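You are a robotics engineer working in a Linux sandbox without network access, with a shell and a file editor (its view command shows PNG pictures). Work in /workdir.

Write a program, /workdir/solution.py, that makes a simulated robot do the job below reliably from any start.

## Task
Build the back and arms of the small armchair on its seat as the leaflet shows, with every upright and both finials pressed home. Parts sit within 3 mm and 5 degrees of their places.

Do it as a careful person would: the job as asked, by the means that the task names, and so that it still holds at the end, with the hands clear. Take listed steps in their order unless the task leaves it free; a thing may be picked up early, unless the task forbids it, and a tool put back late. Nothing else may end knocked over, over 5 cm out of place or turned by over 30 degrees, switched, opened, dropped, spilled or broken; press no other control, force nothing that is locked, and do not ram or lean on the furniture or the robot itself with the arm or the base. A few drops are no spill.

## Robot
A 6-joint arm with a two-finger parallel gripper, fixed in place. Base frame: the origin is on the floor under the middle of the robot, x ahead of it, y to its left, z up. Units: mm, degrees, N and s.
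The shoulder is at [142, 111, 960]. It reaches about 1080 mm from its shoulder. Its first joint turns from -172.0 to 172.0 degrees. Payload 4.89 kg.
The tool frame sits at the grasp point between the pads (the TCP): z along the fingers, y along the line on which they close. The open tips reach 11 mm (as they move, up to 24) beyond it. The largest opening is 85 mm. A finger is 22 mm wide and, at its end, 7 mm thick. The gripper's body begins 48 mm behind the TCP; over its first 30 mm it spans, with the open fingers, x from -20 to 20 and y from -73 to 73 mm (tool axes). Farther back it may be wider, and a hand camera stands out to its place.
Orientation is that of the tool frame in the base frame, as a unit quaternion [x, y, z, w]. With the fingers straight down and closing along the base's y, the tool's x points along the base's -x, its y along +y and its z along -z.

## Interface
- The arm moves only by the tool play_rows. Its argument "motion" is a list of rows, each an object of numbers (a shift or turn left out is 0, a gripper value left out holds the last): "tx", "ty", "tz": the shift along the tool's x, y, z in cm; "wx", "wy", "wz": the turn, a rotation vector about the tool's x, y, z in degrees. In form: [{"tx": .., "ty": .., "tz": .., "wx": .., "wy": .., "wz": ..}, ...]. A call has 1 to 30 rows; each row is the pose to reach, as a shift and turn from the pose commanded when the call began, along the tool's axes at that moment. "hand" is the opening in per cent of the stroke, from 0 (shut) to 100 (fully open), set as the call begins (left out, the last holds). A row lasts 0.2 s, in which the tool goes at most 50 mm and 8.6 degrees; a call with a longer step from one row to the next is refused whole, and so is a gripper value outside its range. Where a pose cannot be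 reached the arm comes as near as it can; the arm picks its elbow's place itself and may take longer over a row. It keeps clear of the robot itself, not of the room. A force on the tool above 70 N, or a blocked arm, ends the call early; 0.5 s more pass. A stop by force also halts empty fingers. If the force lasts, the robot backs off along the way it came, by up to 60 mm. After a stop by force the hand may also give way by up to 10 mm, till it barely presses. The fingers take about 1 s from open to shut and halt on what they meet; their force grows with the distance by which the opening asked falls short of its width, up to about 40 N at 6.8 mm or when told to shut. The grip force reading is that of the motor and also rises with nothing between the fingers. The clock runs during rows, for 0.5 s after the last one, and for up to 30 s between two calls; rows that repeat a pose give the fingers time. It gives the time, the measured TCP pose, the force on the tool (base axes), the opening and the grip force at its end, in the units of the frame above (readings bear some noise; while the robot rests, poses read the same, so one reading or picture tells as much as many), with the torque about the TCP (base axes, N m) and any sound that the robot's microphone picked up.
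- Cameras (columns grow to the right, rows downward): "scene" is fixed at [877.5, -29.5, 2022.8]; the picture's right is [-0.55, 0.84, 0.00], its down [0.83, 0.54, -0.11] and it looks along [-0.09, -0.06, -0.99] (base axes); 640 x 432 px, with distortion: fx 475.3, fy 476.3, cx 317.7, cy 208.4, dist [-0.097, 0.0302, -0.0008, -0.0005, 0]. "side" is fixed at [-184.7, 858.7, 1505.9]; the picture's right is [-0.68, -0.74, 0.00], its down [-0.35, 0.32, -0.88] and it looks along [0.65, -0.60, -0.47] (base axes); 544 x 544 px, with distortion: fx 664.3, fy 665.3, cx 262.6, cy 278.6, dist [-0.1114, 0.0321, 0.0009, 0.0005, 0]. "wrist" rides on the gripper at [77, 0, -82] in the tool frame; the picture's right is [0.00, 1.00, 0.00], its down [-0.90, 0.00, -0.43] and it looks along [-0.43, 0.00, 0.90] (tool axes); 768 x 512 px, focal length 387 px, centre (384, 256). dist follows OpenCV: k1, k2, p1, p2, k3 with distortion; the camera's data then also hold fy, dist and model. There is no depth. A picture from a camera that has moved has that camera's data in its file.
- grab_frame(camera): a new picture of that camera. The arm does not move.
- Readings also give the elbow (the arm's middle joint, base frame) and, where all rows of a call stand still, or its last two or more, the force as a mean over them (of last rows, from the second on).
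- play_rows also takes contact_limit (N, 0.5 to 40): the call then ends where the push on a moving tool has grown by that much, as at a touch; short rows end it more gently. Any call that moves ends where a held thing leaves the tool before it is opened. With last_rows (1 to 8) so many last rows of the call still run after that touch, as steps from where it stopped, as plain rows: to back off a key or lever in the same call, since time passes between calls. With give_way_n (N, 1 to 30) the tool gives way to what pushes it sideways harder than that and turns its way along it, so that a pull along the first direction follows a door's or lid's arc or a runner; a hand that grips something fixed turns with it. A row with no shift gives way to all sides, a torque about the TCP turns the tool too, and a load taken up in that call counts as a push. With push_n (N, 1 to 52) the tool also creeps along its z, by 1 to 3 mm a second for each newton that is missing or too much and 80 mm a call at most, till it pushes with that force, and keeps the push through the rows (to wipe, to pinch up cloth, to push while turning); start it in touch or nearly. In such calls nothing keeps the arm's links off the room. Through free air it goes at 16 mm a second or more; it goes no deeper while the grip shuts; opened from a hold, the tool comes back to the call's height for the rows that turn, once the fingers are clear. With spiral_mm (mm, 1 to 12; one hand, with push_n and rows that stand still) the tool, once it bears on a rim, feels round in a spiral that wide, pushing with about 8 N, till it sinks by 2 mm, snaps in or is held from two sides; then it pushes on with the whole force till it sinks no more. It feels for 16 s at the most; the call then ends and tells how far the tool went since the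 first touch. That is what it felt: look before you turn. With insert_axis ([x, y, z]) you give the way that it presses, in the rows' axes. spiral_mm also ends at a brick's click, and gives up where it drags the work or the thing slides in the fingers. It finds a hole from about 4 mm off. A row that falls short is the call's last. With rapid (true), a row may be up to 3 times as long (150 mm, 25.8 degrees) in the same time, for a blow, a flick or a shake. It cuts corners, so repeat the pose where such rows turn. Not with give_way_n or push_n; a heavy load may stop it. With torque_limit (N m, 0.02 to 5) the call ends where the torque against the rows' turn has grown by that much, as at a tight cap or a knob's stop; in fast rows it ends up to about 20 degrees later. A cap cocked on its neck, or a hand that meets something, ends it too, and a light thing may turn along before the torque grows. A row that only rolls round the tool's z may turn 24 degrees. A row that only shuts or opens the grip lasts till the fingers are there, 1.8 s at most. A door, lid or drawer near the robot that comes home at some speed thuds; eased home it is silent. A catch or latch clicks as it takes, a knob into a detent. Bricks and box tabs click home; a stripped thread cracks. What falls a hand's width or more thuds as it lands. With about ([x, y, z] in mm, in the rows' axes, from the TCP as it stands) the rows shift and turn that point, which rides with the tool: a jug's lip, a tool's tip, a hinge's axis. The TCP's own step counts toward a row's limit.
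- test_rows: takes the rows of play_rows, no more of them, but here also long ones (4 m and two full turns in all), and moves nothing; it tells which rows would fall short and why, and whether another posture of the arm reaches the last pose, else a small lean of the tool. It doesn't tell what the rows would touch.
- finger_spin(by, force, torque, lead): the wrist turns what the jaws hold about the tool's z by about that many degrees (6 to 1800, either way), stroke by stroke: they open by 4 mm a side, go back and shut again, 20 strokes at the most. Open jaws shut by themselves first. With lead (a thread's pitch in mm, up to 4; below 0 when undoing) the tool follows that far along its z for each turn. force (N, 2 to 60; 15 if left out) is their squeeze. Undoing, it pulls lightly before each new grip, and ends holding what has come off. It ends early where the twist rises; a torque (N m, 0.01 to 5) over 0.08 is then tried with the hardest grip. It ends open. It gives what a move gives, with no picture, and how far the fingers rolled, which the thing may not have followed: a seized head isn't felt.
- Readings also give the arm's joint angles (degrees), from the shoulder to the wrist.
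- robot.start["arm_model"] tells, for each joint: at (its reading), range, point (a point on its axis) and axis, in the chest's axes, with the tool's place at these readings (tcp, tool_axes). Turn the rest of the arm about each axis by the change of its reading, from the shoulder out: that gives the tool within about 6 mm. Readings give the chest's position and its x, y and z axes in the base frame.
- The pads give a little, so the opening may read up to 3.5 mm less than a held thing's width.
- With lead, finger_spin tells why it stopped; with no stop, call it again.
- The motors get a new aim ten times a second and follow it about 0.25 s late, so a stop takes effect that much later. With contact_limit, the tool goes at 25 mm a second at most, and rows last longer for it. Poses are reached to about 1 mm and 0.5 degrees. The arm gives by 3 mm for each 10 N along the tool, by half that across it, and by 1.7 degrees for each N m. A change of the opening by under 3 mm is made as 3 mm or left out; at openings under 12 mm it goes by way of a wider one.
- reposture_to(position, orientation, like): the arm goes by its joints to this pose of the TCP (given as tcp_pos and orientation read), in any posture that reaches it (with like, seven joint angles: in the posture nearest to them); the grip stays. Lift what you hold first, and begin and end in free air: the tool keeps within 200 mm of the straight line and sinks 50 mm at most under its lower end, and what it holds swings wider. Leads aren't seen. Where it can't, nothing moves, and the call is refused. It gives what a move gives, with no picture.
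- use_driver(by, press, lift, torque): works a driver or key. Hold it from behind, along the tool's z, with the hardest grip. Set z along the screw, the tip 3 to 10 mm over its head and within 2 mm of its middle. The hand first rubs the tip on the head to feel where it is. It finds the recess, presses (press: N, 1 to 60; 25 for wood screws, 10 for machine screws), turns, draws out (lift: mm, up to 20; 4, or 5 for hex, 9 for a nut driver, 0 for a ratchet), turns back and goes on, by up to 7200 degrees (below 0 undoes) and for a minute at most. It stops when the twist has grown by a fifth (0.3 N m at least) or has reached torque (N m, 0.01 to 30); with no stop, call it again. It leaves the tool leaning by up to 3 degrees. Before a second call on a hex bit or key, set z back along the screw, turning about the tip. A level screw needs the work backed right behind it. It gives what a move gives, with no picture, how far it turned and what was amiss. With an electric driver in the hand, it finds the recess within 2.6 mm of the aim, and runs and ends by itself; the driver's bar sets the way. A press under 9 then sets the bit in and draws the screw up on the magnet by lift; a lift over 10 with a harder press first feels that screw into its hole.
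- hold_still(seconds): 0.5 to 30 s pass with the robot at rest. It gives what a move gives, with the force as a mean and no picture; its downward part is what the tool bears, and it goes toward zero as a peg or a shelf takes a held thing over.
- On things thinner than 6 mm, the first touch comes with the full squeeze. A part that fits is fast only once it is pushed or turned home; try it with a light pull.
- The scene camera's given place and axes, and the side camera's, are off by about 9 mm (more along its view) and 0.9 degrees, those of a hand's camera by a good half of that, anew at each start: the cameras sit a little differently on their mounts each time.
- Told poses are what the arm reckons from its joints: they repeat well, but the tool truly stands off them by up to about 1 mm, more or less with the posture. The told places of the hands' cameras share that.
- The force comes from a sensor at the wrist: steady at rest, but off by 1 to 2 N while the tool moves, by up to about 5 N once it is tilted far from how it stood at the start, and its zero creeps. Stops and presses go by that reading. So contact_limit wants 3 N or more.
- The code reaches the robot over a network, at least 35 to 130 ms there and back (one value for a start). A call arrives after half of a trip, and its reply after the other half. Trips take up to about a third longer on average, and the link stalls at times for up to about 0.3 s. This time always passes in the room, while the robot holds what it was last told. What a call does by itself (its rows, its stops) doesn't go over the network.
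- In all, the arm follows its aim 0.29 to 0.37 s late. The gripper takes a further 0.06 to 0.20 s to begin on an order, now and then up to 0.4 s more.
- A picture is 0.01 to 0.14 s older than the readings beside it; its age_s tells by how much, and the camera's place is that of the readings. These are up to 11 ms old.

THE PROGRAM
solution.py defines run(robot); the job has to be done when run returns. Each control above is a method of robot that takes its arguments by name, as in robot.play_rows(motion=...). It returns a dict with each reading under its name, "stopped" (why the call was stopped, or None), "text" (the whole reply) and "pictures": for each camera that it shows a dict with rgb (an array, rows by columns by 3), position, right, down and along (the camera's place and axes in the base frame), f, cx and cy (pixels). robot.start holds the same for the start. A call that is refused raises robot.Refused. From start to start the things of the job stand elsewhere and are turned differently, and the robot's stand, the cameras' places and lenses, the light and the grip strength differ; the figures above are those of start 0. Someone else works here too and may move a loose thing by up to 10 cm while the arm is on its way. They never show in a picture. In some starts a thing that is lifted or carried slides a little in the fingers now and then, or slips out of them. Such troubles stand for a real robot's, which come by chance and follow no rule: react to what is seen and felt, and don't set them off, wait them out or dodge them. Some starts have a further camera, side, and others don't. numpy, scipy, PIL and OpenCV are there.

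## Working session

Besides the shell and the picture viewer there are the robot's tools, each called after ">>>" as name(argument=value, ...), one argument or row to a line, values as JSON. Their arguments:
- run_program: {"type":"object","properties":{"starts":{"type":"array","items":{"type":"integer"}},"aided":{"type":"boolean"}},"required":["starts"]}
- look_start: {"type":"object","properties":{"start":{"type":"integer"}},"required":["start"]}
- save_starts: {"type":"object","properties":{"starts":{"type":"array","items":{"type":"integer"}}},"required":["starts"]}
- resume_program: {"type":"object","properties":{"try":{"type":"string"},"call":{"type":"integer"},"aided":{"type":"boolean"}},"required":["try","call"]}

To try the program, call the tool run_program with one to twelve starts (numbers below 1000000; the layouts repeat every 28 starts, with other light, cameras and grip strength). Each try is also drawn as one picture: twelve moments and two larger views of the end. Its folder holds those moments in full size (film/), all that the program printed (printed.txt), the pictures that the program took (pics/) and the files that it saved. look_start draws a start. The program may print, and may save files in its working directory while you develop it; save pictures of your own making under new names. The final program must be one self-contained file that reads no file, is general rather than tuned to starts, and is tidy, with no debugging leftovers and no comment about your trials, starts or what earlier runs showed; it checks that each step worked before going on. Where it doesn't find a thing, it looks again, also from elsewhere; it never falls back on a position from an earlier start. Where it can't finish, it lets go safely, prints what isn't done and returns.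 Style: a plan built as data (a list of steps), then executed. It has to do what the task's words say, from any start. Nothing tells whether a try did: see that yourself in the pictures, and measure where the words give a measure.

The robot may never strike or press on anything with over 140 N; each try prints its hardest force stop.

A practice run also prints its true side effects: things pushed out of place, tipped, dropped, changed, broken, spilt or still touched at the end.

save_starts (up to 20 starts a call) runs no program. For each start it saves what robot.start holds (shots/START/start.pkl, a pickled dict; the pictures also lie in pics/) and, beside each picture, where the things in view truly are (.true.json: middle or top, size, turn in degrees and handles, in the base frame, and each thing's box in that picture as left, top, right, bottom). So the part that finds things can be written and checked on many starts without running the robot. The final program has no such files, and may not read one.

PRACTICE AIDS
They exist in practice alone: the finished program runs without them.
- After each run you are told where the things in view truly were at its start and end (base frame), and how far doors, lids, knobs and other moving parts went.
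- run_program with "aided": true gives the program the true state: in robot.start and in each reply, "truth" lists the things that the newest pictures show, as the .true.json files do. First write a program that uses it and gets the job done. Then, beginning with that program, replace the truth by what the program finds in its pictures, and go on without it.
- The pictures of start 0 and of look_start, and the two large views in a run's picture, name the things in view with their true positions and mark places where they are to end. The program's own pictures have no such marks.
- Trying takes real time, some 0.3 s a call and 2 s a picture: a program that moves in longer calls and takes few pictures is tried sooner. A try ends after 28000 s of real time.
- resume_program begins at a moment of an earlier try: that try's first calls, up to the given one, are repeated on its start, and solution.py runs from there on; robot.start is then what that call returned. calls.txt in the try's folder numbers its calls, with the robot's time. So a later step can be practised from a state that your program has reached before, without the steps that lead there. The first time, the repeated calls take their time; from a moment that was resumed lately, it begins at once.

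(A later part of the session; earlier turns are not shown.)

```bash
mkdir -p /workdir/dev; cd /workdir; cat > dev/base.py <<'EOF'
import pickle
import numpy as np, cv2
from scipy.spatial.transform import Rotation as Rot

DOWN = np.array([[-1., 0, 0], [0, 1, 0], [0, 0, -1]])

def rz(deg):
    return Rot.from_euler('z', deg, degrees=True).as_matrix()

def tool(yaw, pitch=0.0):
    """pitch>0: fingers lean toward the heading."""
    return rz(yaw) @ Rot.from_euler('y', -pitch, degrees=True).as_matrix() @ DOWN

class Cam:
    def __init__(s, p):
        s.p = np.array(p['position'], float)
        s.R = np.array([p['right'], p['down'], p['along']], float)
        s.K = np.array([[p['f'], 0, p['cx']], [0, p.get('fy', p['f']), p['cy']], [0, 0, 1.]])
        s.dist = np.array(p.get('dist', np.zeros(5)), float)
        s.rgb = p.get('rgb')
    def project(s, P):
        q = (np.asarray(P, float) - s.p) @ s.R.T
        x, y = q[..., 0] / q[..., 2], q[..., 1] / q[..., 2]
        k1, k2, p1, p2, k3 = s.dist
        r2 = x * x + y * y
        g = 1 + r2 * (k1 + r2 * (k2 + r2 * k3))
        xd = x * g + 2 * p1 * x * y + p2 * (r2 + 2 * x * x)
        yd = y * g + p1 * (r2 + 2 * y * y) + 2 * p2 * x * y
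        return np.stack([s.K[0, 0] * xd + s.K[0, 2], s.K[1, 1] * yd + s.K[1, 2]], -1)
    def rays(s, uv):
        uv = np.asarray(uv, float)
        n = cv2.undistortPoints(uv.reshape(-1, 1, 2), s.K, s.dist).reshape(-1, 2)
        d = np.c_[n, np.ones(len(n))] @ s.R
        return (d / np.linalg.norm(d, axis=1)[:, None]).reshape(uv.shape[:-1] + (3,))
    def on_plane(s, uv, z):
        d = s.rays(uv)
        return s.p + d * ((z - s.p[2]) / d[..., 2:3])

def triangulate(obs):
    A = np.zeros((3, 3)); b = np.zeros(3)
    for c, uv in obs:
        d = c.rays(uv); M = np.eye(3) - np.outer(d, d)
        A += M; b += M @ c.p
    return np.linalg.solve(A, b)

class Arm:
    def __init__(s, robot):
        s.robot = robot; s.last = robot.start; s.n = 0; s.log = []
        s.sync()
    def pose(s):
        return np.array(s.last['tcp_pos'], float), Rot.from_quat(s.last['orientation']).as_matrix()
    def sync(s):
        s.p, s.R = s.pose()
    def rows(s, poses, hand=None):
        out = []
        for p, R in poses:
            t = s.R.T @ (p - s.p) / 10
            w = Rot.from_matrix(s.R.T @ R).as_rotvec(degrees=True)
            r = dict(zip(('tx', 'ty', 'tz', 'wx', 'wy', 'wz'), map(float, (*t, *w))))
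            if hand is not None: r['hand'] = float(hand)
            out.append(r)
        return out
    def play(s, poses, hand=None, **kw):
        r = s.robot.play_rows(motion=s.rows(poses, hand), **kw)
        s.last = r
        s.p, s.R = np.array(poses[-1][0], float), poses[-1][1]
        if r['stopped'] or kw.get('push_n') or kw.get('give_way_n'): s.sync()
        return r
    def move(s, p, R=None, step=40, turn=8, hand=None, settle=0, **kw):
        p = np.array(p, float); R = s.R if R is None else R
        p0, R0 = s.p, s.R
        w = Rot.from_matrix(R0.T @ R).as_rotvec()
        n = max(1, int(np.ceil(max(np.linalg.norm(p - p0) / step, np.degrees(np.linalg.norm(w)) / turn))))
        poses = [(p0 + (p - p0) * k / n, R0 @ Rot.from_rotvec(w * k / n).as_matrix()) for k in range(1, n + 1)]
        poses += [poses[-1]] * settle
        for i in range(0, len(poses), 30):
            r = s.play(poses[i:i + 30], hand, **kw)
            if r['stopped']: break
        return r
    def snap(s, name, cam='wrist'):
        r = s.robot.grab_frame(camera=cam)
        s.log.append((name, r))
        return r
    def dump(s, f='log.pkl'):
        pickle.dump(s.log, open(f, 'wb'))
EOF
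python3 - <<'EOF'
import sys; sys.path.insert(0,'/workdir/dev')
from base import *
d=pickle.load(open('/workdir/shots/0/start.pkl','rb'))
sc,sd,w=[Cam(d['pictures'][k]) for k in ('scene','side','wrist')]
print(triangulate([(sc,[155,338]),(sd,[197,134])]))
print(triangulate([(sc,[17,222]),(sd,[305,111])]))
print(sc.on_plane([231,273],740), sc.on_plane([107,185],740))
print(w.on_plane([[438,298],[670,298],[433,361],[646,361],[429,414]],762))
EOF
```

```text
[1214.44640043 -211.66847714 1012.59566059]
[1183.7717129  -602.56947324 1022.27608517]
[1030.49580561 -207.99139085  740.        ] [1022.04950182 -634.43174638  740.        ]
[[ 720.90502    -170.67532624  762.        ]
 [ 720.96069237   69.05605975  762.        ]
 [ 803.96411715 -171.47700271  762.        ]
 [ 803.86306947   68.26387599  762.        ]
 [ 886.25215496 -172.01965729  762.        ]]
```

```bash
cd /workdir; cat dev/base.py > solution.py; cat >> solution.py <<'EOF'

CAM = np.array([77., 0, -82])
def run(robot):
    a = Arm(robot)
    a.move([585, -225, 1150], tool(0))
    def cam_at(c, R, name):
        r = a.move(np.array(c, float) - R @ CAM, R, settle=2)
        print(name, r['text'].replace('\n', ' | '), list(r.get('pictures', {})))
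        a.snap(name)
    cam_at([850, -412, 1150], tool(0, 30), 'whole')
    for y in (-310, -412, -515):
        cam_at([1020, y, 1050], tool(0, 30), 'top')
    for y in (-515, -412, -310):
        cam_at([965, y, 975], tool(0, 28), 'low')
    a.move([900, -310, 1150], tool(0))
    for c in ([640, -50, 1100], [690, -50, 980], [660, -300, 1050], [720, -500, 1000], [620, 250, 1200], [680, 430, 1150]):
        cam_at(c, tool(0), 'down')
    a.dump()
EOF
```

```text
(no output)
```

>>> run_program(
  starts=[0],
  aided=true,
)

```text
start 0: the program ran to its end; ended at 32 s after 28 calls; force stops 0; side effects: none; picture: runs/004_start0/film.png
truly, at the start (base frame, mm): chair arm middle [840.0, -426.0, 749.0], turned -90.0 degrees; chair arm middle [857.0, -582.0, 749.0], turned -28.0 degrees; curved crest rail middle [788.0, 427.0, 761.0], turned 154.0 degrees; back post middle [856.0, 288.0, 883.0], turned -83.0 degrees; back post middle [863.0, 232.0, 883.0], turned -83.0 degrees; long spindle middle [801.0, 281.0, 863.0], turned -83.0 degrees; long spindle middle [807.0, 225.0, 863.0], turned -83.0 degrees; long spindle middle [745.0, 275.0, 863.0], turned -83.0 degrees; long spindle middle [751.0, 219.0, 863.0], turned -83.0 degrees; long spindle middle [693.0, 240.0, 863.0], turned -83.0 degrees; arm stump middle [846.0, -279.0, 814.0], turned -96.0 degrees; arm stump middle [840.0, -335.0, 814.0], turned -96.0 degrees; short spindle middle [790.0, -274.0, 814.0], turned -96.0 degrees; short spindle middle [784.0, -330.0, 814.0], turned -96.0 degrees; ball finial middle [734.0, -268.0, 791.0], turned -96.0 degrees; ball finial middle [729.0, -324.0, 791.0], turned -96.0 degrees
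truly, at the end (base frame, mm): chair arm middle [840.0, -426.0, 749.0], turned -90.0 degrees; chair arm middle [857.0, -582.0, 749.0], turned -28.0 degrees; curved crest rail middle [788.0, 427.0, 761.0], turned 154.0 degrees; back post middle [856.0, 288.0, 883.0], turned -83.0 degrees; back post middle [863.0, 232.0, 883.0], turned -83.0 degrees; long spindle middle [801.0, 281.0, 863.0], turned -83.0 degrees; long spindle middle [807.0, 225.0, 863.0], turned -83.0 degrees; long spindle middle [745.0, 275.0, 863.0], turned -83.0 degrees; long spindle middle [751.0, 219.0, 863.0], turned -83.0 degrees; long spindle middle [693.0, 240.0, 863.0], turned -83.0 degrees; arm stump middle [846.0, -279.0, 814.0], turned -96.0 degrees; arm stump middle [840.0, -335.0, 814.0], turned -96.0 degrees; short spindle middle [790.0, -274.0, 814.0], turned -96.0 degrees; short spindle middle [784.0, -330.0, 814.0], turned -96.0 degrees; ball finial middle [734.0, -268.0, 791.0], turned -96.0 degrees; ball finial middle [729.0, -324.0, 791.0], turned -96.0 degrees
[1.0, 0.0, 0.0], [0.0, 1.0, 0.0], [0.0, 0.0, 1.0]] []
down time: 19.4 | tcp_pos: [564.8, 67.3, 1000.4] | orientation: [0.002, 1.0, -0.003, -0.015] | contact_force: [-0.3, 0.2, -0.3] | mean force: [0.36, 0.11, -0.78] | moment: [-0.03, -0.04, 0.0] | finger_gap: 85.0 | finger_force: 0.1 | joint angles: [-7.4, 4.3, 0.0, 106.3, 109.1, 90.5, -7.2] | elbow: [93.1, 3.1, 1383.9] | joints allow a turn about the tool's z of: [180.0, -160.0] | chest position: [-0.1, 0.0, 959.8] | chest axes: [[1.0, 0.0, 0.0], [0.0, 1.0, 0.0], [0.0, 0.0, 1.0]] []
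down time: 21.9 | tcp_pos: [536.9, -182.0, 1073.6] | orientation: [0.002, 1.0, -0.003, -0.015] | contact_force: [-0.9, 0.9, 0.3] | mean force: [-0.96, 0.16, 0.32] | moment: [-0.13, -0.11, 0.01] | finger_gap: 85.0 | finger_force: 0.0 | joint angles: [-35.5, 1.7, 0.0, 98.2, 98.7, 91.2, -35.4] | elbow: [74.1, -1.8, 1385.0] | joints allow a turn about the tool's z of: [210.0, -140.0] | chest position: [-0.1, 0.0, 959.8] | chest axes: [[1.0, 0.0, 0.0], [0.0, 1.0, 0.0], [0.0, 0.0, 1.0]] []
down time: 24.3 | tcp_pos: [594.3, -382.7, 1022.8] | orientation: [0.002, 1.0, -0.003, -0.015] | contact_force: [-0.1, 0.3, -0.4] | mean force: [0.09, -0.27, -0.45] | moment: [-0.04, 0.01, 0.01] | finger_gap: 85.0 | finger_force: 0.1 | joint angles: [-46.8, 23.0, 0.0, 79.6, 101.6, 91.4, -46.6] | elbow: [178.9, -116.0, 1350.9] | joints allow a turn about the tool's z of: [220.0, -120.0] | chest position: [-0.1, 0.0, 959.8] | chest axes: [[1.0, 0.0, 0.0], [0.0, 1.0, 0.0], [0.0, 0.0, 1.0]] []
down time: 29.4 | tcp_pos: [502.4, 369.1, 1220.8] | orientation: [0.002, 1.0, -0.003, -0.015] | contact_force: [0.3, -0.5, 0.2] | mean force: [-0.23, 0.05, 0.47] | moment: [0.08, 0.05, -0.01] | finger_gap: 85.0 | finger_force: 0.0 | joint angles: [26.2, 11.6, 0.0, 65.2, 75.2, 89.5, 26.3] | elbow: [134.0, 44.0, 1375.9] | joints allow a turn about the tool's z of: [140.0, -200.0] | chest position: [-0.1, 0.0, 959.8] | chest axes: [[1.0, 0.0, 0.0], [0.0, 1.0, 0.0], [0.0, 0.0, 1.0]] []
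down time: 31.6 | tcp_pos: [561.4, 548.6, 1168.0] | orientation: [0.002, 1.0, -0.003, -0.015] | contact_force: [-0.1, -0.5, 0.0] | mean force: [0.04, -0.05, 0.17] | moment: [0.08, -0.03, 0.01] | finger_gap: 85.0 | finger_force: 0.1 | joint angles: [36.9, 38.3, 0.0, 34.0, 70.8, 89.2, 37.1] | elbow: [266.2, 163.8, 1293.1] | joints allow a turn about the tool's z of: [130.0, -210.0] | chest position: [-0.1, 0.0, 959.8] | chest axes: [[1.0, 0.0, 0.0], [0.0, 1.0, 0.0], [0.0, 0.0, 1.0]] []
```

```bash
cd /workdir; ls -R runs/004_start0; cut -c1-330 runs/004_start0/printed.txt; cat runs/004_start0/calls.txt | cut -c1-200
```

```text
runs/004_start0:
calls.txt
film
film.png
log.pkl
pics
printed.txt
solution.py

runs/004_start0/film:
00_0s.png
01_5s.png
02_5s.png
03_11s.png
04_11s.png
05_17s.png
06_17s.png
07_24s.png
08_24s.png
09_29s.png
10_29s.png
11_32s.png

runs/004_start0/pics:
000_scene.json
000_scene.png
000_side.json
000_side.png
000_wrist.json
000_wrist.png
003_wrist.json
003_wrist.png
006_wrist.json
006_wrist.png
008_wrist.json
008_wrist.png
010_wrist.json
010_wrist.png
012_wrist.json
012_wrist.png
015_wrist.json
015_wrist.png
017_wrist.json
017_wrist.png
021_wrist.json
021_wrist.png
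023_wrist.json
023_wrist.png
025_wrist.json
025_wrist.png
028_wrist.json
028_wrist.png
031_wrist.json
031_wrist.png
033_wrist.json
033_wrist.png
whole time: 4.4 | tcp_pos: [922.7, -393.4, 1119.1] | orientation: [0.001, 0.971, -0.001, 0.239] | contact_force: [0.2, -1.0, 1.0] | moment: [0.13, 0.11, 0.07] | finger_gap: 85.0 | finger_force: 0.0 | joint angles: [-36.8, 63.1, 0.0, 5.6, 91.5, 74.0, -33.4] | elbow: [368.1, -220.9, 1152.0] | out of reach, approached as far as the
top time: 5.3 | tcp_pos: [930.5, -387.4, 1113.3] | orientation: [0.001, 0.971, -0.002, 0.24] | contact_force: [-0.9, -1.3, 0.1] | moment: [0.15, -0.11, 0.07] | finger_gap: 85.0 | finger_force: 0.0 | joint angles: [-36.1, 65.2, 0.0, 2.2, 90.6, 74.2, -32.7] | elbow: [376.1, -222.0, 1138.0] | out of reach, approached as far as the 
top time: 6.2 | tcp_pos: [929.1, -392.4, 1112.3] | orientation: [0.001, 0.971, -0.002, 0.241] | contact_force: [-0.7, -1.0, 0.7] | moment: [0.13, -0.03, 0.07] | finger_gap: 85.0 | finger_force: 0.1 | joint angles: [-36.4, 65.8, 0.0, 1.2, 90.2, 74.1, -33.0] | elbow: [376.1, -224.9, 1134.1] | out of reach, approached as far as the
top time: 7.3 | tcp_pos: [927.9, -398.1, 1111.4] | orientation: [0.0, 0.97, -0.005, 0.243] | contact_force: [-0.7, -1.5, 0.9] | moment: [0.18, -0.02, 0.09] | finger_gap: 85.0 | finger_force: 0.1 | joint angles: [-36.7, 64.8, 0.0, 3.7, 91.9, 74.1, -33.4] | elbow: [371.9, -224.1, 1141.1] | out of reach, approached as far as the ar
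low time: 9.1 | tcp_pos: [869.2, -397.9, 1034.9] | orientation: [-0.001, 0.974, -0.004, 0.227] | contact_force: [0.6, -1.8, 0.8] | mean force: [0.04, -1.95, 0.56] | moment: [0.22, 0.13, 0.12] | finger_gap: 85.0 | finger_force: 0.0 | joint angles: [-39.0, 47.1, 0.0, 47.7, 116.0, 74.2, -36.2] | elbow: [306.1, -190.9, 1249.0] | joi
low time: 10.8 | tcp_pos: [869.6, -294.9, 1034.8] | orientation: [-0.001, 0.974, -0.004, 0.226] | contact_force: [-0.6, -1.9, 0.9] | mean force: [-0.58, -1.24, 0.95] | moment: [0.23, 0.01, 0.13] | finger_gap: 85.0 | finger_force: 0.0 | joint angles: [-32.8, 39.9, 0.0, 60.8, 123.3, 76.5, -30.2] | elbow: [292.9, -142.1, 1286.2] | 
low time: 12.5 | tcp_pos: [869.9, -192.9, 1033.7] | orientation: [-0.001, 0.974, -0.004, 0.226] | contact_force: [-0.5, -2.2, 0.7] | mean force: [-0.34, -1.66, 0.78] | moment: [0.29, -0.02, 0.13] | finger_gap: 85.0 | finger_force: 0.0 | joint angles: [-25.8, 35.3, 0.0, 69.1, 128.3, 79.3, -23.6] | elbow: [284.0, -99.9, 1307.1] | 
down time: 17.5 | tcp_pos: [519.1, 68.2, 1122.8] | orientation: [0.002, 1.0, -0.003, -0.015] | contact_force: [-0.2, -0.9, -0.4] | mean force: [-0.3, -0.32, -0.59] | moment: [0.14, -0.01, 0.01] | finger_gap: 85.0 | finger_force: 0.0 | joint angles: [-8.0, -5.4, 0.0, 97.7, 90.7, 90.5, -7.9] | elbow: [21.9, 13.0, 1383.1] | joints 
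down time: 19.4 | tcp_pos: [564.8, 67.3, 1000.4] | orientation: [0.002, 1.0, -0.003, -0.015] | contact_force: [-0.3, 0.2, -0.3] | mean force: [0.36, 0.11, -0.78] | moment: [-0.03, -0.04, 0.0] | finger_gap: 85.0 | finger_force: 0.1 | joint angles: [-7.4, 4.3, 0.0, 106.3, 109.1, 90.5, -7.2] | elbow: [93.1, 3.1, 1383.9] | joints al
down time: 21.9 | tcp_pos: [536.9, -182.0, 1073.6] | orientation: [0.002, 1.0, -0.003, -0.015] | contact_force: [-0.9, 0.9, 0.3] | mean force: [-0.96, 0.16, 0.32] | moment: [-0.13, -0.11, 0.01] | finger_gap: 85.0 | finger_force: 0.0 | joint angles: [-35.5, 1.7, 0.0, 98.2, 98.7, 91.2, -35.4] | elbow: [74.1, -1.8, 1385.0] | joints
down time: 24.3 | tcp_pos: [594.3, -382.7, 1022.8] | orientation: [0.002, 1.0, -0.003, -0.015] | contact_force: [-0.1, 0.3, -0.4] | mean force: [0.09, -0.27, -0.45] | moment: [-0.04, 0.01, 0.01] | finger_gap: 85.0 | finger_force: 0.1 | joint angles: [-46.8, 23.0, 0.0, 79.6, 101.6, 91.4, -46.6] | elbow: [178.9, -116.0, 1350.9] | 
down time: 29.4 | tcp_pos: [502.4, 369.1, 1220.8] | orientation: [0.002, 1.0, -0.003, -0.015] | contact_force: [0.3, -0.5, 0.2] | mean force: [-0.23, 0.05, 0.47] | moment: [0.08, 0.05, -0.01] | finger_gap: 85.0 | finger_force: 0.0 | joint angles: [26.2, 11.6, 0.0, 65.2, 75.2, 89.5, 26.3] | elbow: [134.0, 44.0, 1375.9] | joints a
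down time: 31.6 | tcp_pos: [561.4, 548.6, 1168.0] | orientation: [0.002, 1.0, -0.003, -0.015] | contact_force: [-0.1, -0.5, 0.0] | mean force: [0.04, -0.05, 0.17] | moment: [0.08, -0.03, 0.01] | finger_gap: 85.0 | finger_force: 0.1 | joint angles: [36.9, 38.3, 0.0, 34.0, 70.8, 89.2, 37.1] | elbow: [266.2, 163.8, 1293.1] | joints
1 1.5 s play_rows
2 4.4 s play_rows
3 4.4 s grab_frame
4 5.3 s play_rows
5 5.3 s grab_frame
6 6.2 s play_rows
7 6.4 s grab_frame
8 7.3 s play_rows
9 7.3 s grab_frame
10 9.1 s play_rows
11 9.1 s grab_frame
12 10.8 s play_rows
13 10.8 s grab_frame
14 12.5 s play_rows
15 12.6 s grab_frame
16 14.6 s play_rows
17 17.5 s play_rows
18 17.5 s grab_frame
19 19.4 s play_rows
20 19.5 s grab_frame
21 21.9 s play_rows
22 22.0 s grab_frame
23 24.3 s play_rows
24 24.4 s grab_frame
25 29.4 s play_rows
26 29.5 s grab_frame
27 31.6 s play_rows
28 31.6 s grab_frame
```

View /workdir/runs/004_start0/film.png

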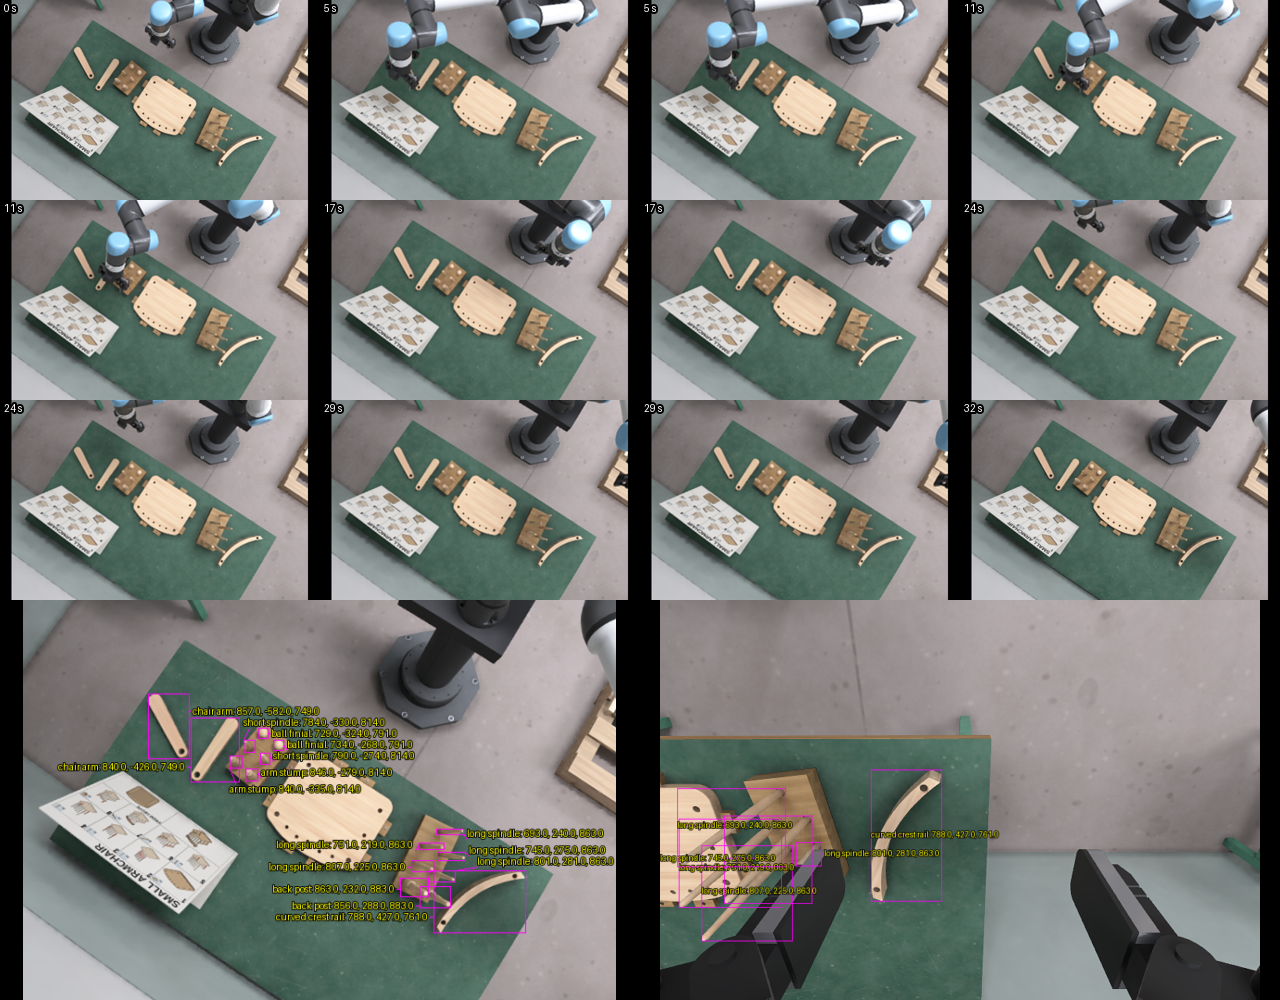

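```bash
cd /workdir; head -1 runs/004_start0/printed.txt; python3 -c "
import cv2,numpy as np
ims=[cv2.imread(f'runs/004_start0/pics/{i:03d}_wrist.png') for i in (3,12,15,21,23,25)]
cv2.imwrite('pics/m.png',np.vstack([np.hstack(ims[r*2:r*2+2]) for r in range(3)]))
"
```

```text
whole time: 4.4 | tcp_pos: [922.7, -393.4, 1119.1] | orientation: [0.001, 0.971, -0.001, 0.239] | contact_force: [0.2, -1.0, 1.0] | moment: [0.13, 0.11, 0.07] | finger_gap: 85.0 | finger_force: 0.0 | joint angles: [-36.8, 63.1, 0.0, 5.6, 91.5, 74.0, -33.4] | elbow: [368.1, -220.9, 1152.0] | out of reach, approached as far as the arm can: row 11 (row 11: joint 3 at its end (1 is at the shoulder); short by 40.0 mm and 2.0 degrees) | joints allow a turn about the tool's z of: [200.0, -140.0] | chest position: [-0.1, 0.0, 959.8] | chest axes: [[1.0, 0.0, 0.0], [0.0, 1.0, 0.0], [0.0, 0.0, 1.0]] []
```

View /workdir/pics/m.png

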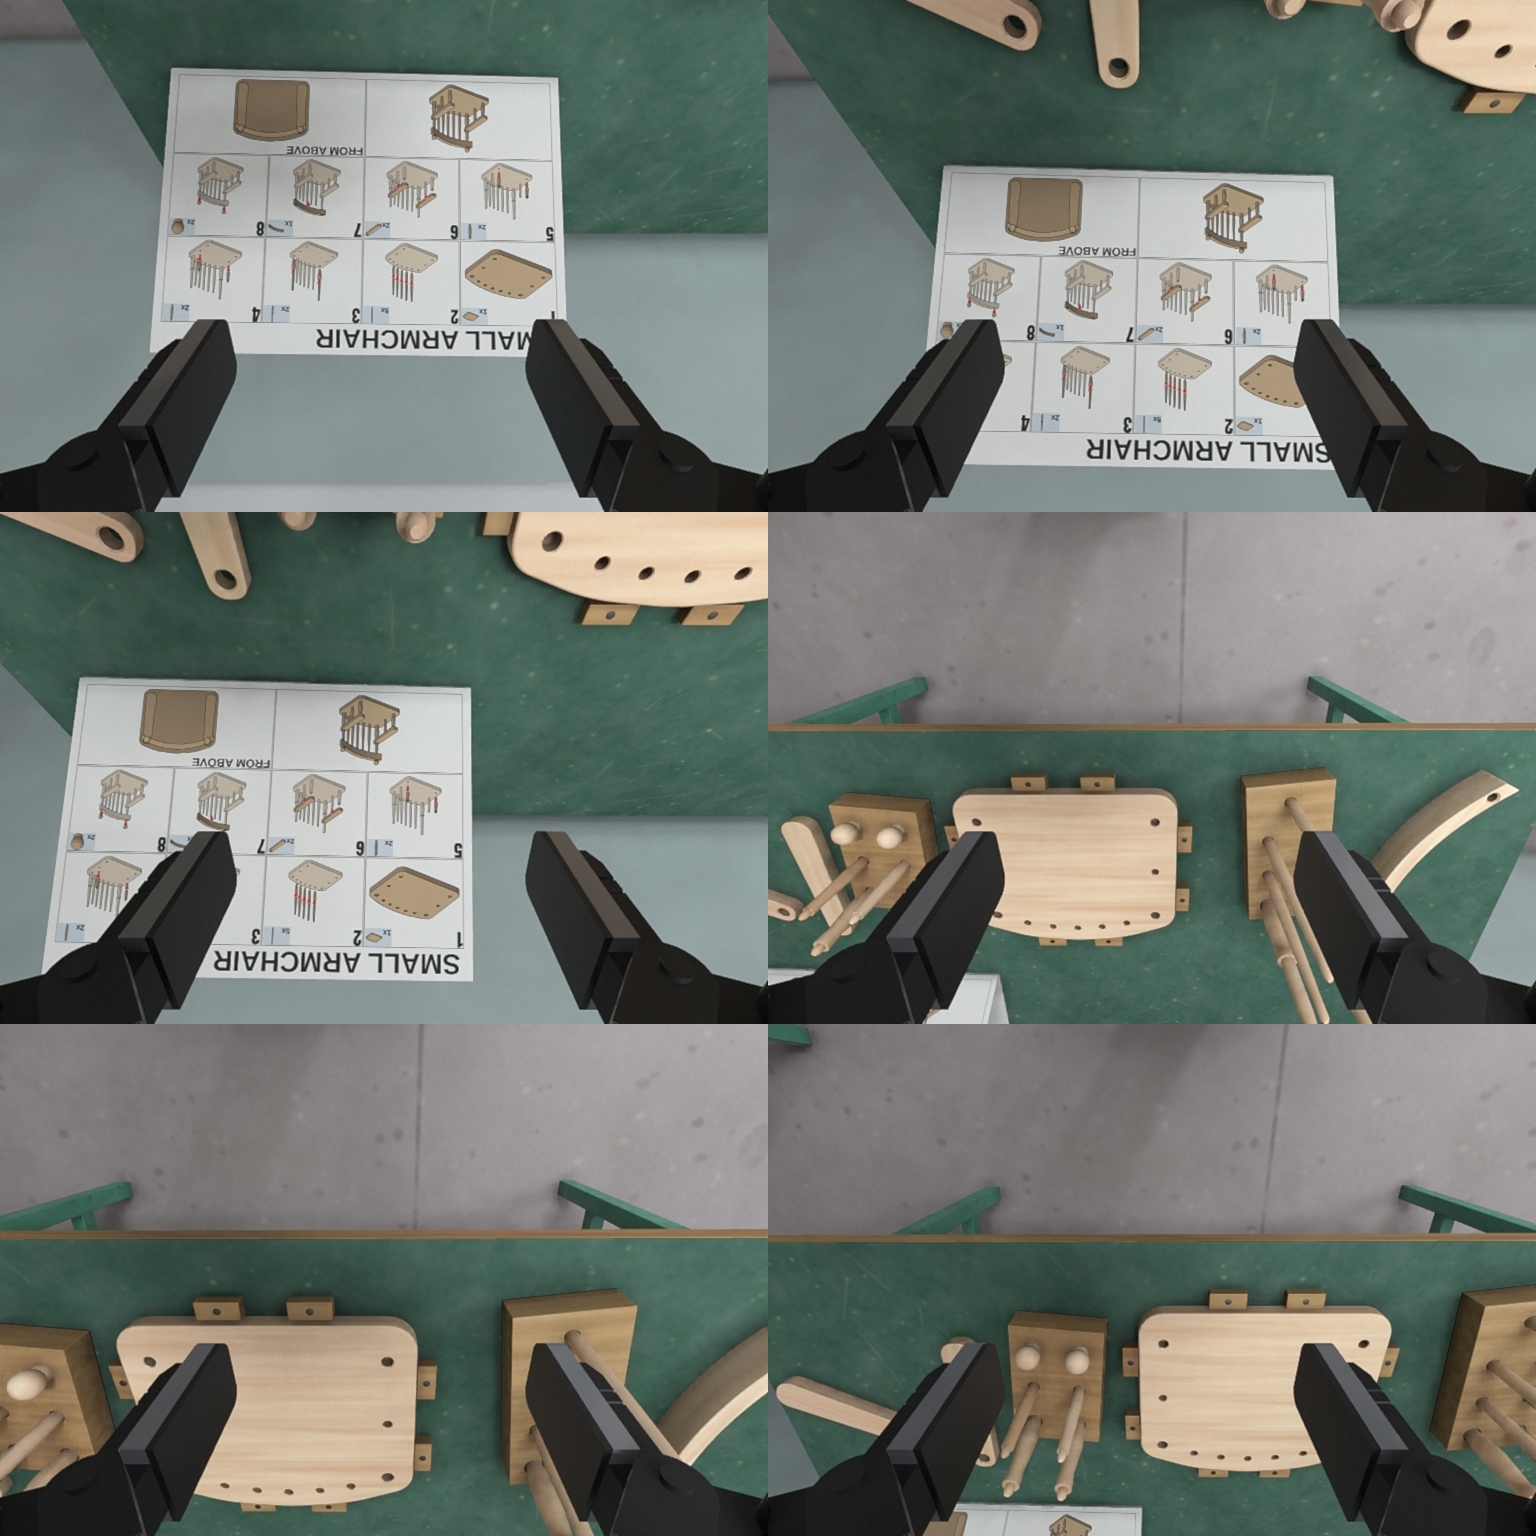

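```bash
cd /workdir; python3 -c "
import cv2,numpy as np
im=cv2.imread('runs/004_start0/pics/003_wrist.png')[60:360,145:575][::-1,::-1]
cv2.imwrite('pics/m.png',cv2.resize(im,None,fx=3.5,fy=3.5,interpolation=cv2.INTER_LANCZOS4))
"
```

```text
(no output)
```

View /workdir/pics/m.png

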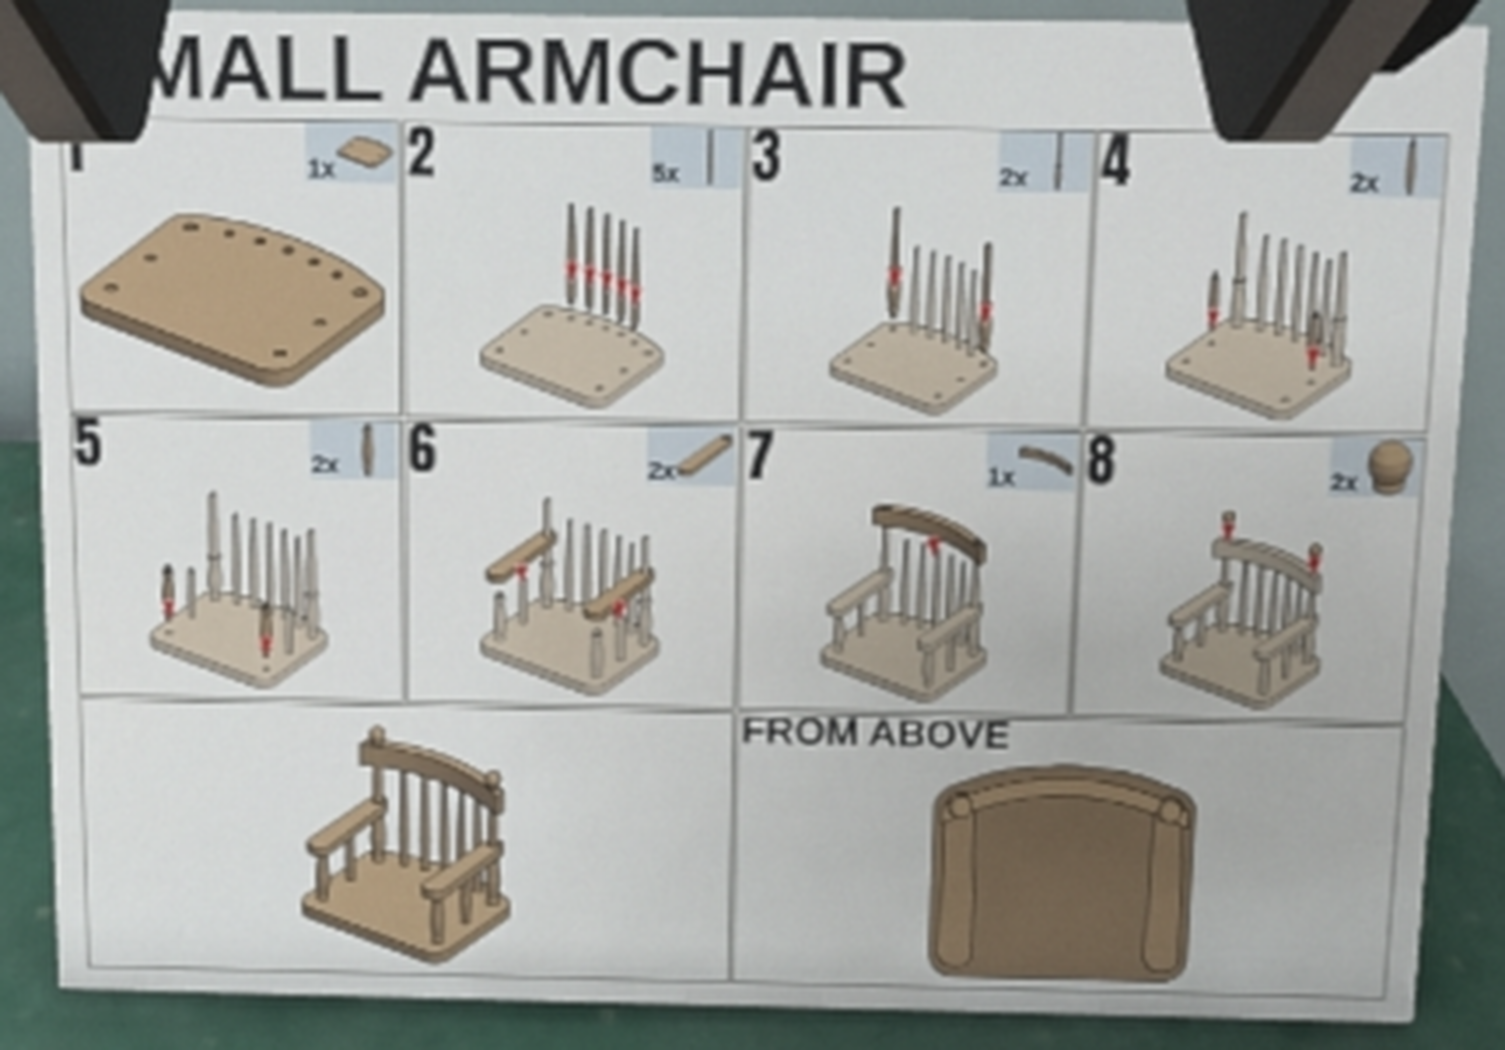

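```bash
cd /workdir; cat >> dev/base.py <<'EOF'

CAM = np.array([77., 0, -82])

def joints(p, R):
    """(spare reach in mm, q1, q5-ish, q7)"""
    z = R[:, 2]
    W = np.asarray(p, float) - 241.7 * z - [60, 0, 960]
    q1 = np.arctan2(W[1], W[0]) - np.arcsin(134 / np.hypot(W[0], W[1]))
    lat = np.array([-np.sin(q1), np.cos(q1), 0])
    out = np.cross(z, lat); out /= np.linalg.norm(out)
    J = W - 99.7 * out - 134 * lat
    q7 = np.degrees(np.arctan2(-out @ R[:, 1], -out @ R[:, 0]))
    return 817.2 - np.linalg.norm(J), np.degrees(q1), np.degrees(np.arccos(lat @ z)), -q7

def view(T, d, yaw, pitch, off=13.0):
    """tool pose whose camera sees T at distance d, `off` degrees from the tool's z"""
    R = tool(yaw, pitch)
    v = R @ np.array([-np.sin(np.radians(off)), 0, np.cos(np.radians(off))])
    return np.asarray(T, float) - d * v - R @ CAM, R
EOF
python3 - <<'EOF'
import sys; sys.path.insert(0,'/workdir/dev')
from base import *
for n,r in pickle.load(open('/workdir/runs/004_start0/log.pkl','rb'))[:9]:
    print(np.round(joints(r['tcp_pos'],Rot.from_quat(r['orientation']).as_matrix()),1), r['joint angles'])
print(r.keys())
EOF
cat dev/base.py > solution.py; cat >> solution.py <<'EOF'

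def run(robot):
    a = Arm(robot)
    a.move([585, -225, 1100], tool(0))
    def go(name, T, d, yaw, pitch, off=13, up=False):
        p, R = view(T, d, yaw, pitch, off)
        j = joints(p, R)
        if j[0] < 8 or abs(j[3]) > 170:
            print('skip', name, np.round(p), np.round(j)); return
        if up:
            a.move([a.p[0], a.p[1], 1070]); a.move([p[0], p[1], 1070], R)
        r = a.move(p, R, settle=3)
        print(name, np.round(p, 1), r['tcp_pos'], np.round(j), r['joint angles'], r['stopped'])
        a.snap(name)
    S = [810, -50, 762]
    for yaw, pitch, d in [(0, 0, 300), (0, -15, 290), (0, 25, 280), (45, 10, 300), (90, 0, 320), (150,-15,300), (90,-10,320), (-45, 10, 300), (-90, 0, 320), (-150, -15, 300), (-90,10,330), (0, 0, 340)]:
        go('seat', S, d, yaw, pitch)
    go('hole', [890, -50, 762], 170, 0, 0)
    go('hole', [880, 40, 762], 160, 0, 0)
    go('hole', [740, 50, 762], 160, 0, 0)
    go('short', [780, -300, 800], 260, 0, 0, up=True)
    go('short', [790, -300, 820], 230, 0, 40)
    go('short', [790, -300, 820], 230, -35, 45)
    go('short', [790, -300, 820], 250, -80, 45, up=True)
    go('arm', [840, -426, 758], 270, -90, 5, up=True)
    go('arm', [840, -426, 758], 290, 0, 10)
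    go('arm', [857, -582, 758], 270, -30, 25)
    go('tall', [780, 250, 870], 380, 0, 45, up=True)
    go('tall', [780, 250, 870], 380, 40, 45)
    go('tall', [780, 250, 870], 380, 75, 45)
    go('tall', [780, 250, 950], 250, 20, 15, up=True)
    go('rail', [788, 427, 782], 380, 30, 15)
    go('rail', [788, 427, 782], 360, 70, 5)
    go('rail', [788, 427, 782], 380, -20, 20)
    a.dump()
EOF
```

```text
Traceback (most recent call last):
  File "<stdin>", line 4, in <module>
KeyError: 'tcp_pos'
```

>>> run_program(
  starts=[0],
)

```text
start 0: the program ran to its end; ended at 95 s after 67 calls; force stops 0; side effects: none; picture: runs/005_start0/film.png
truly, at the start (base frame, mm): chair arm middle [840.0, -426.0, 749.0], turned -90.0 degrees; chair arm middle [857.0, -582.0, 749.0], turned -28.0 degrees; curved crest rail middle [788.0, 427.0, 761.0], turned 154.0 degrees; back post middle [856.0, 288.0, 883.0], turned -83.0 degrees; back post middle [863.0, 232.0, 883.0], turned -83.0 degrees; long spindle middle [801.0, 281.0, 863.0], turned -83.0 degrees; long spindle middle [807.0, 225.0, 863.0], turned -83.0 degrees; long spindle middle [745.0, 275.0, 863.0], turned -83.0 degrees; long spindle middle [751.0, 219.0, 863.0], turned -83.0 degrees; long spindle middle [693.0, 240.0, 863.0], turned -83.0 degrees; arm stump middle [846.0, -279.0, 814.0], turned -96.0 degrees; arm stump middle [840.0, -335.0, 814.0], turned -96.0 degrees; short spindle middle [790.0, -274.0, 814.0], turned -96.0 degrees; short spindle middle [784.0, -330.0, 814.0], turned -96.0 degrees; ball finial middle [734.0, -268.0, 791.0], turned -96.0 degrees; ball finial middle [729.0, -324.0, 791.0], turned -96.0 degrees
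truly, at the end (base frame, mm): chair arm middle [840.0, -426.0, 749.0], turned -90.0 degrees; chair arm middle [857.0, -582.0, 749.0], turned -28.0 degrees; curved crest rail middle [788.0, 427.0, 761.0], turned 154.0 degrees; back post middle [856.0, 288.0, 883.0], turned -83.0 degrees; back post middle [863.0, 232.0, 883.0], turned -83.0 degrees; long spindle middle [801.0, 281.0, 863.0], turned -83.0 degrees; long spindle middle [807.0, 225.0, 863.0], turned -83.0 degrees; long spindle middle [745.0, 275.0, 863.0], turned -83.0 degrees; long spindle middle [751.0, 219.0, 863.0], turned -83.0 degrees; long spindle middle [693.0, 240.0, 863.0], turned -83.0 degrees; arm stump middle [846.0, -279.0, 814.0], turned -96.0 degrees; arm stump middle [840.0, -335.0, 814.0], turned -96.0 degrees; short spindle middle [790.0, -274.0, 814.0], turned -96.0 degrees; short spindle middle [784.0, -330.0, 814.0], turned -96.0 degrees; ball finial middle [734.0, -268.0, 791.0], turned -96.0 degrees; ball finial middle [729.0, -324.0, 791.0], turned -96.0 degrees
, 991.5] [121. -14.  90.  76.] [-14.3, 36.8, 0.0, 63.0, 99.6, 90.2, 75.7] None
seat [754.9 -81.8 962.7] [754.6, -82.1, 962.7] [236. -22.  78. 129.] [-21.9, 25.3, 0.0, 89.5, 124.3, 78.3, 128.9] None
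seat [810.  -11.1 998.4] [810.3, -10.6, 998.0] [122.  -8. 100.  82.] [-7.9, 36.6, 0.0, 63.1, 100.9, 100.0, 82.1] None
seat [ 810.5  -50.  1011.3] [810.6, -49.5, 1011.2] [113. -14.  90. -14.] [-14.0, 36.4, 0.0, 60.8, 97.0, 90.0, -14.0] None
hole [928.8 -50.  845.6] [928.7, -49.5, 845.3] [ 46. -12.  90. -12.] [-12.1, 62.0, 0.0, 38.6, 100.4, 90.0, -12.1] None
hole [921.   40.  835.9] [920.5, 40.5, 836.2] [56. -6. 90. -6.] [-6.2, 60.6, 0.0, 42.7, 103.1, 90.0, -6.2] None
hole [781.   50.  835.9] [780.4, 50.0, 835.9] [195.  -7.  90.  -7.] [-6.7, 40.5, 0.0, 81.0, 121.4, 90.0, -6.7] None
short [ 798.5 -300.   971.3] [799.1, -299.9, 971.5] [ 86. -32.  90. -32.] [-31.7, 44.5, 0.0, 52.7, 97.1, 90.1, -31.7] None
short [ 718.  -300.   945.1] [717.8, -300.2, 944.9] [318. -44.  63. -37.] [-44.1, 26.8, 0.0, 105.0, 162.8, 63.4, -36.9] None
short [ 722.3 -252.6  938.3] [722.0, -252.4, 939.0] [353. -31.  93.   3.] [-30.7, 28.0, 0.0, 111.1, 184.3, 93.1, 2.7] None
short [ 772.7 -201.9  948.9] [772.6, -202.0, 949.2] [226. -14. 130.  58.] [-14.2, 36.4, 0.0, 87.6, 146.4, 129.9, 57.5] None
arm [ 840.  -426.4  939.8] [834.0, -413.4, 940.0] [ 18. -36.  94.  54.] [-34.9, 57.0, 0.0, 36.4, 99.1, 97.0, 53.8] None
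arm [ 816.8 -426.   957.6] [810.9, -412.2, 957.4] [ 61. -40.  84. -40.] [-38.9, 47.9, 0.0, 52.0, 110.3, 86.2, -39.8] None
arm [ 803.5 -551.1  929. ] [799.6, -539.0, 937.0] [ 80. -47.  83. -15.] [-45.8, 51.0, 0.0, 57.0, 135.2, 85.1, -16.4] None
tall [ 570.2  250.  1067.8] [551.7, 265.2, 1019.8] [428.  18. 103.  13.] [22.0, 4.6, 0.0, 127.5, 174.8, 107.4, 12.5] None
tall [ 619.3  115.1 1067.8] [602.8, 131.6, 1029.3] [423. -18.  53. -48.] [-14.8, -2.0, 0.0, 127.7, 155.4, 57.1, -48.1] None
tall [ 725.7   47.3 1067.8] [710.3, 65.9, 1034.1] [ 221.  -23.   46. -101.] [-20.9, 18.2, 0.0, 92.7, 106.3, 48.8, -99.3] None
tall [ 759.5  242.6 1111.5] [740.4, 263.6, 1065.2] [145.   8.  87. -12.] [11.0, 24.4, 0.0, 76.2, 115.1, 91.3, -10.5] None
rail [ 716.3  385.6 1058.2] [695.6, 402.5, 1002.0] [153.  19.  87. -10.] [22.6, 29.9, 0.0, 77.3, 121.0, 91.6, -8.9] None
rail [ 778.6  401.3 1049.4] [757.0, 418.3, 992.2] [ 49.  19.  86. -51.] [21.5, 45.2, 0.0, 49.2, 96.6, 90.0, -49.8] None
rail [ 687.9  463.4 1050. ] [665.9, 479.0, 988.3] [123.  31. 105.  50.] [34.3, 36.5, 0.0, 69.5, 116.7, 109.3, 51.0] None
```

```bash
cd /workdir; cut -c1-150 runs/005_start0/printed.txt | head -12;  python3 - <<'EOF'
import sys; sys.path.insert(0,'/workdir/dev')
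from base import *
L=pickle.load(open('/workdir/runs/005_start0/log.pkl','rb'))
print(L[0][1].keys(), L[0][1]['text'], [(i,n) for i,(n,r) in enumerate(L)])
ims=[L[i][1]['pictures']['wrist']['rgb'][...,::-1] for i in (0,13,16,18,19,22)]
cv2.imwrite('pics/m.png',np.vstack([np.hstack(ims[r*2:r*2+2]) for r in range(3)]))
EOF
```

```text
seat [819.5 -50.  972.3] [819.7, -49.1, 972.2] [120. -14.  90. -14.] [-13.8, 38.6, 0.0, 62.9, 101.5, 90.0, -13.8] None
skip seat [873. -50. 953.] [  7. -12.  93. -12.]
seat [742.1 -50.  940.9] [741.8, -49.7, 940.6] [316. -18.  82. -17.] [-18.3, 22.1, 0.0, 104.7, 150.7, 82.2, -16.6] None
seat [790.8 -69.2 970.8] [790.6, -68.7, 970.4] [174. -19.  81. -64.] [-18.9, 31.6, 0.0, 76.3, 112.3, 81.2, -63.5] None
seat [810.  -45.  991.8] [809.8, -44.8, 991.6] [ 122.  -14.   90. -104.] [-13.8, 36.6, 0.0, 63.3, 99.8, 89.8, -103.6] None
seat [754.9 -18.2 962.7] [754.4, -17.6, 963.1] [ 246.  -11.   95. -162.] [-10.8, 24.7, 0.0, 91.7, 130.7, 95.0, -161.4] None
seat [810.   -5.2 987.4] [809.9, -4.9, 987.1] [126.  -7. 100. -98.] [-7.4, 36.8, 0.0, 64.5, 102.6, 99.9, -97.6] None
seat [790.8 -30.8 970.8] [791.0, -30.8, 970.2] [183. -11.  96.  33.] [-11.2, 31.1, 0.0, 78.1, 117.4, 95.4, 33.4] None
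seat [810.  -55.  991.8] [810.2, -54.5, 991.5] [121. -14.  90.  76.] [-14.3, 36.8, 0.0, 63.0, 99.6, 90.2, 75.7] None
seat [754.9 -81.8 962.7] [754.6, -82.1, 962.7] [236. -22.  78. 129.] [-21.9, 25.3, 0.0, 89.5, 124.3, 78.3, 128.9] None
seat [810.  -11.1 998.4] [810.3, -10.6, 998.0] [122.  -8. 100.  82.] [-7.9, 36.6, 0.0, 63.1, 100.9, 100.0, 82.1] None
seat [ 810.5  -50.  1011.3] [810.6, -49.5, 1011.2] [113. -14.  90. -14.] [-14.0, 36.4, 0.0, 60.8, 97.0, 90.0, -14.0] None
dict_keys(['stopped', 'text', 'taken', 'pictures']) taken [(0, 'seat'), (1, 'seat'), (2, 'seat'), (3, 'seat'), (4, 'seat'), (5, 'seat'), (6, 'seat'), (7, 'seat'), (8, 'seat'), (9, 'seat'), (10, 'seat'), (11, 'hole'), (12, 'hole'), (13, 'hole'), (14, 'short'), (15, 'short'), (16, 'short'), (17, 'short'), (18, 'arm'), (19, 'arm'), (20, 'arm'), (21, 'tall'), (22, 'tall'), (23, 'tall'), (24, 'tall'), (25, 'rail'), (26, 'rail'), (27, 'rail')]
```

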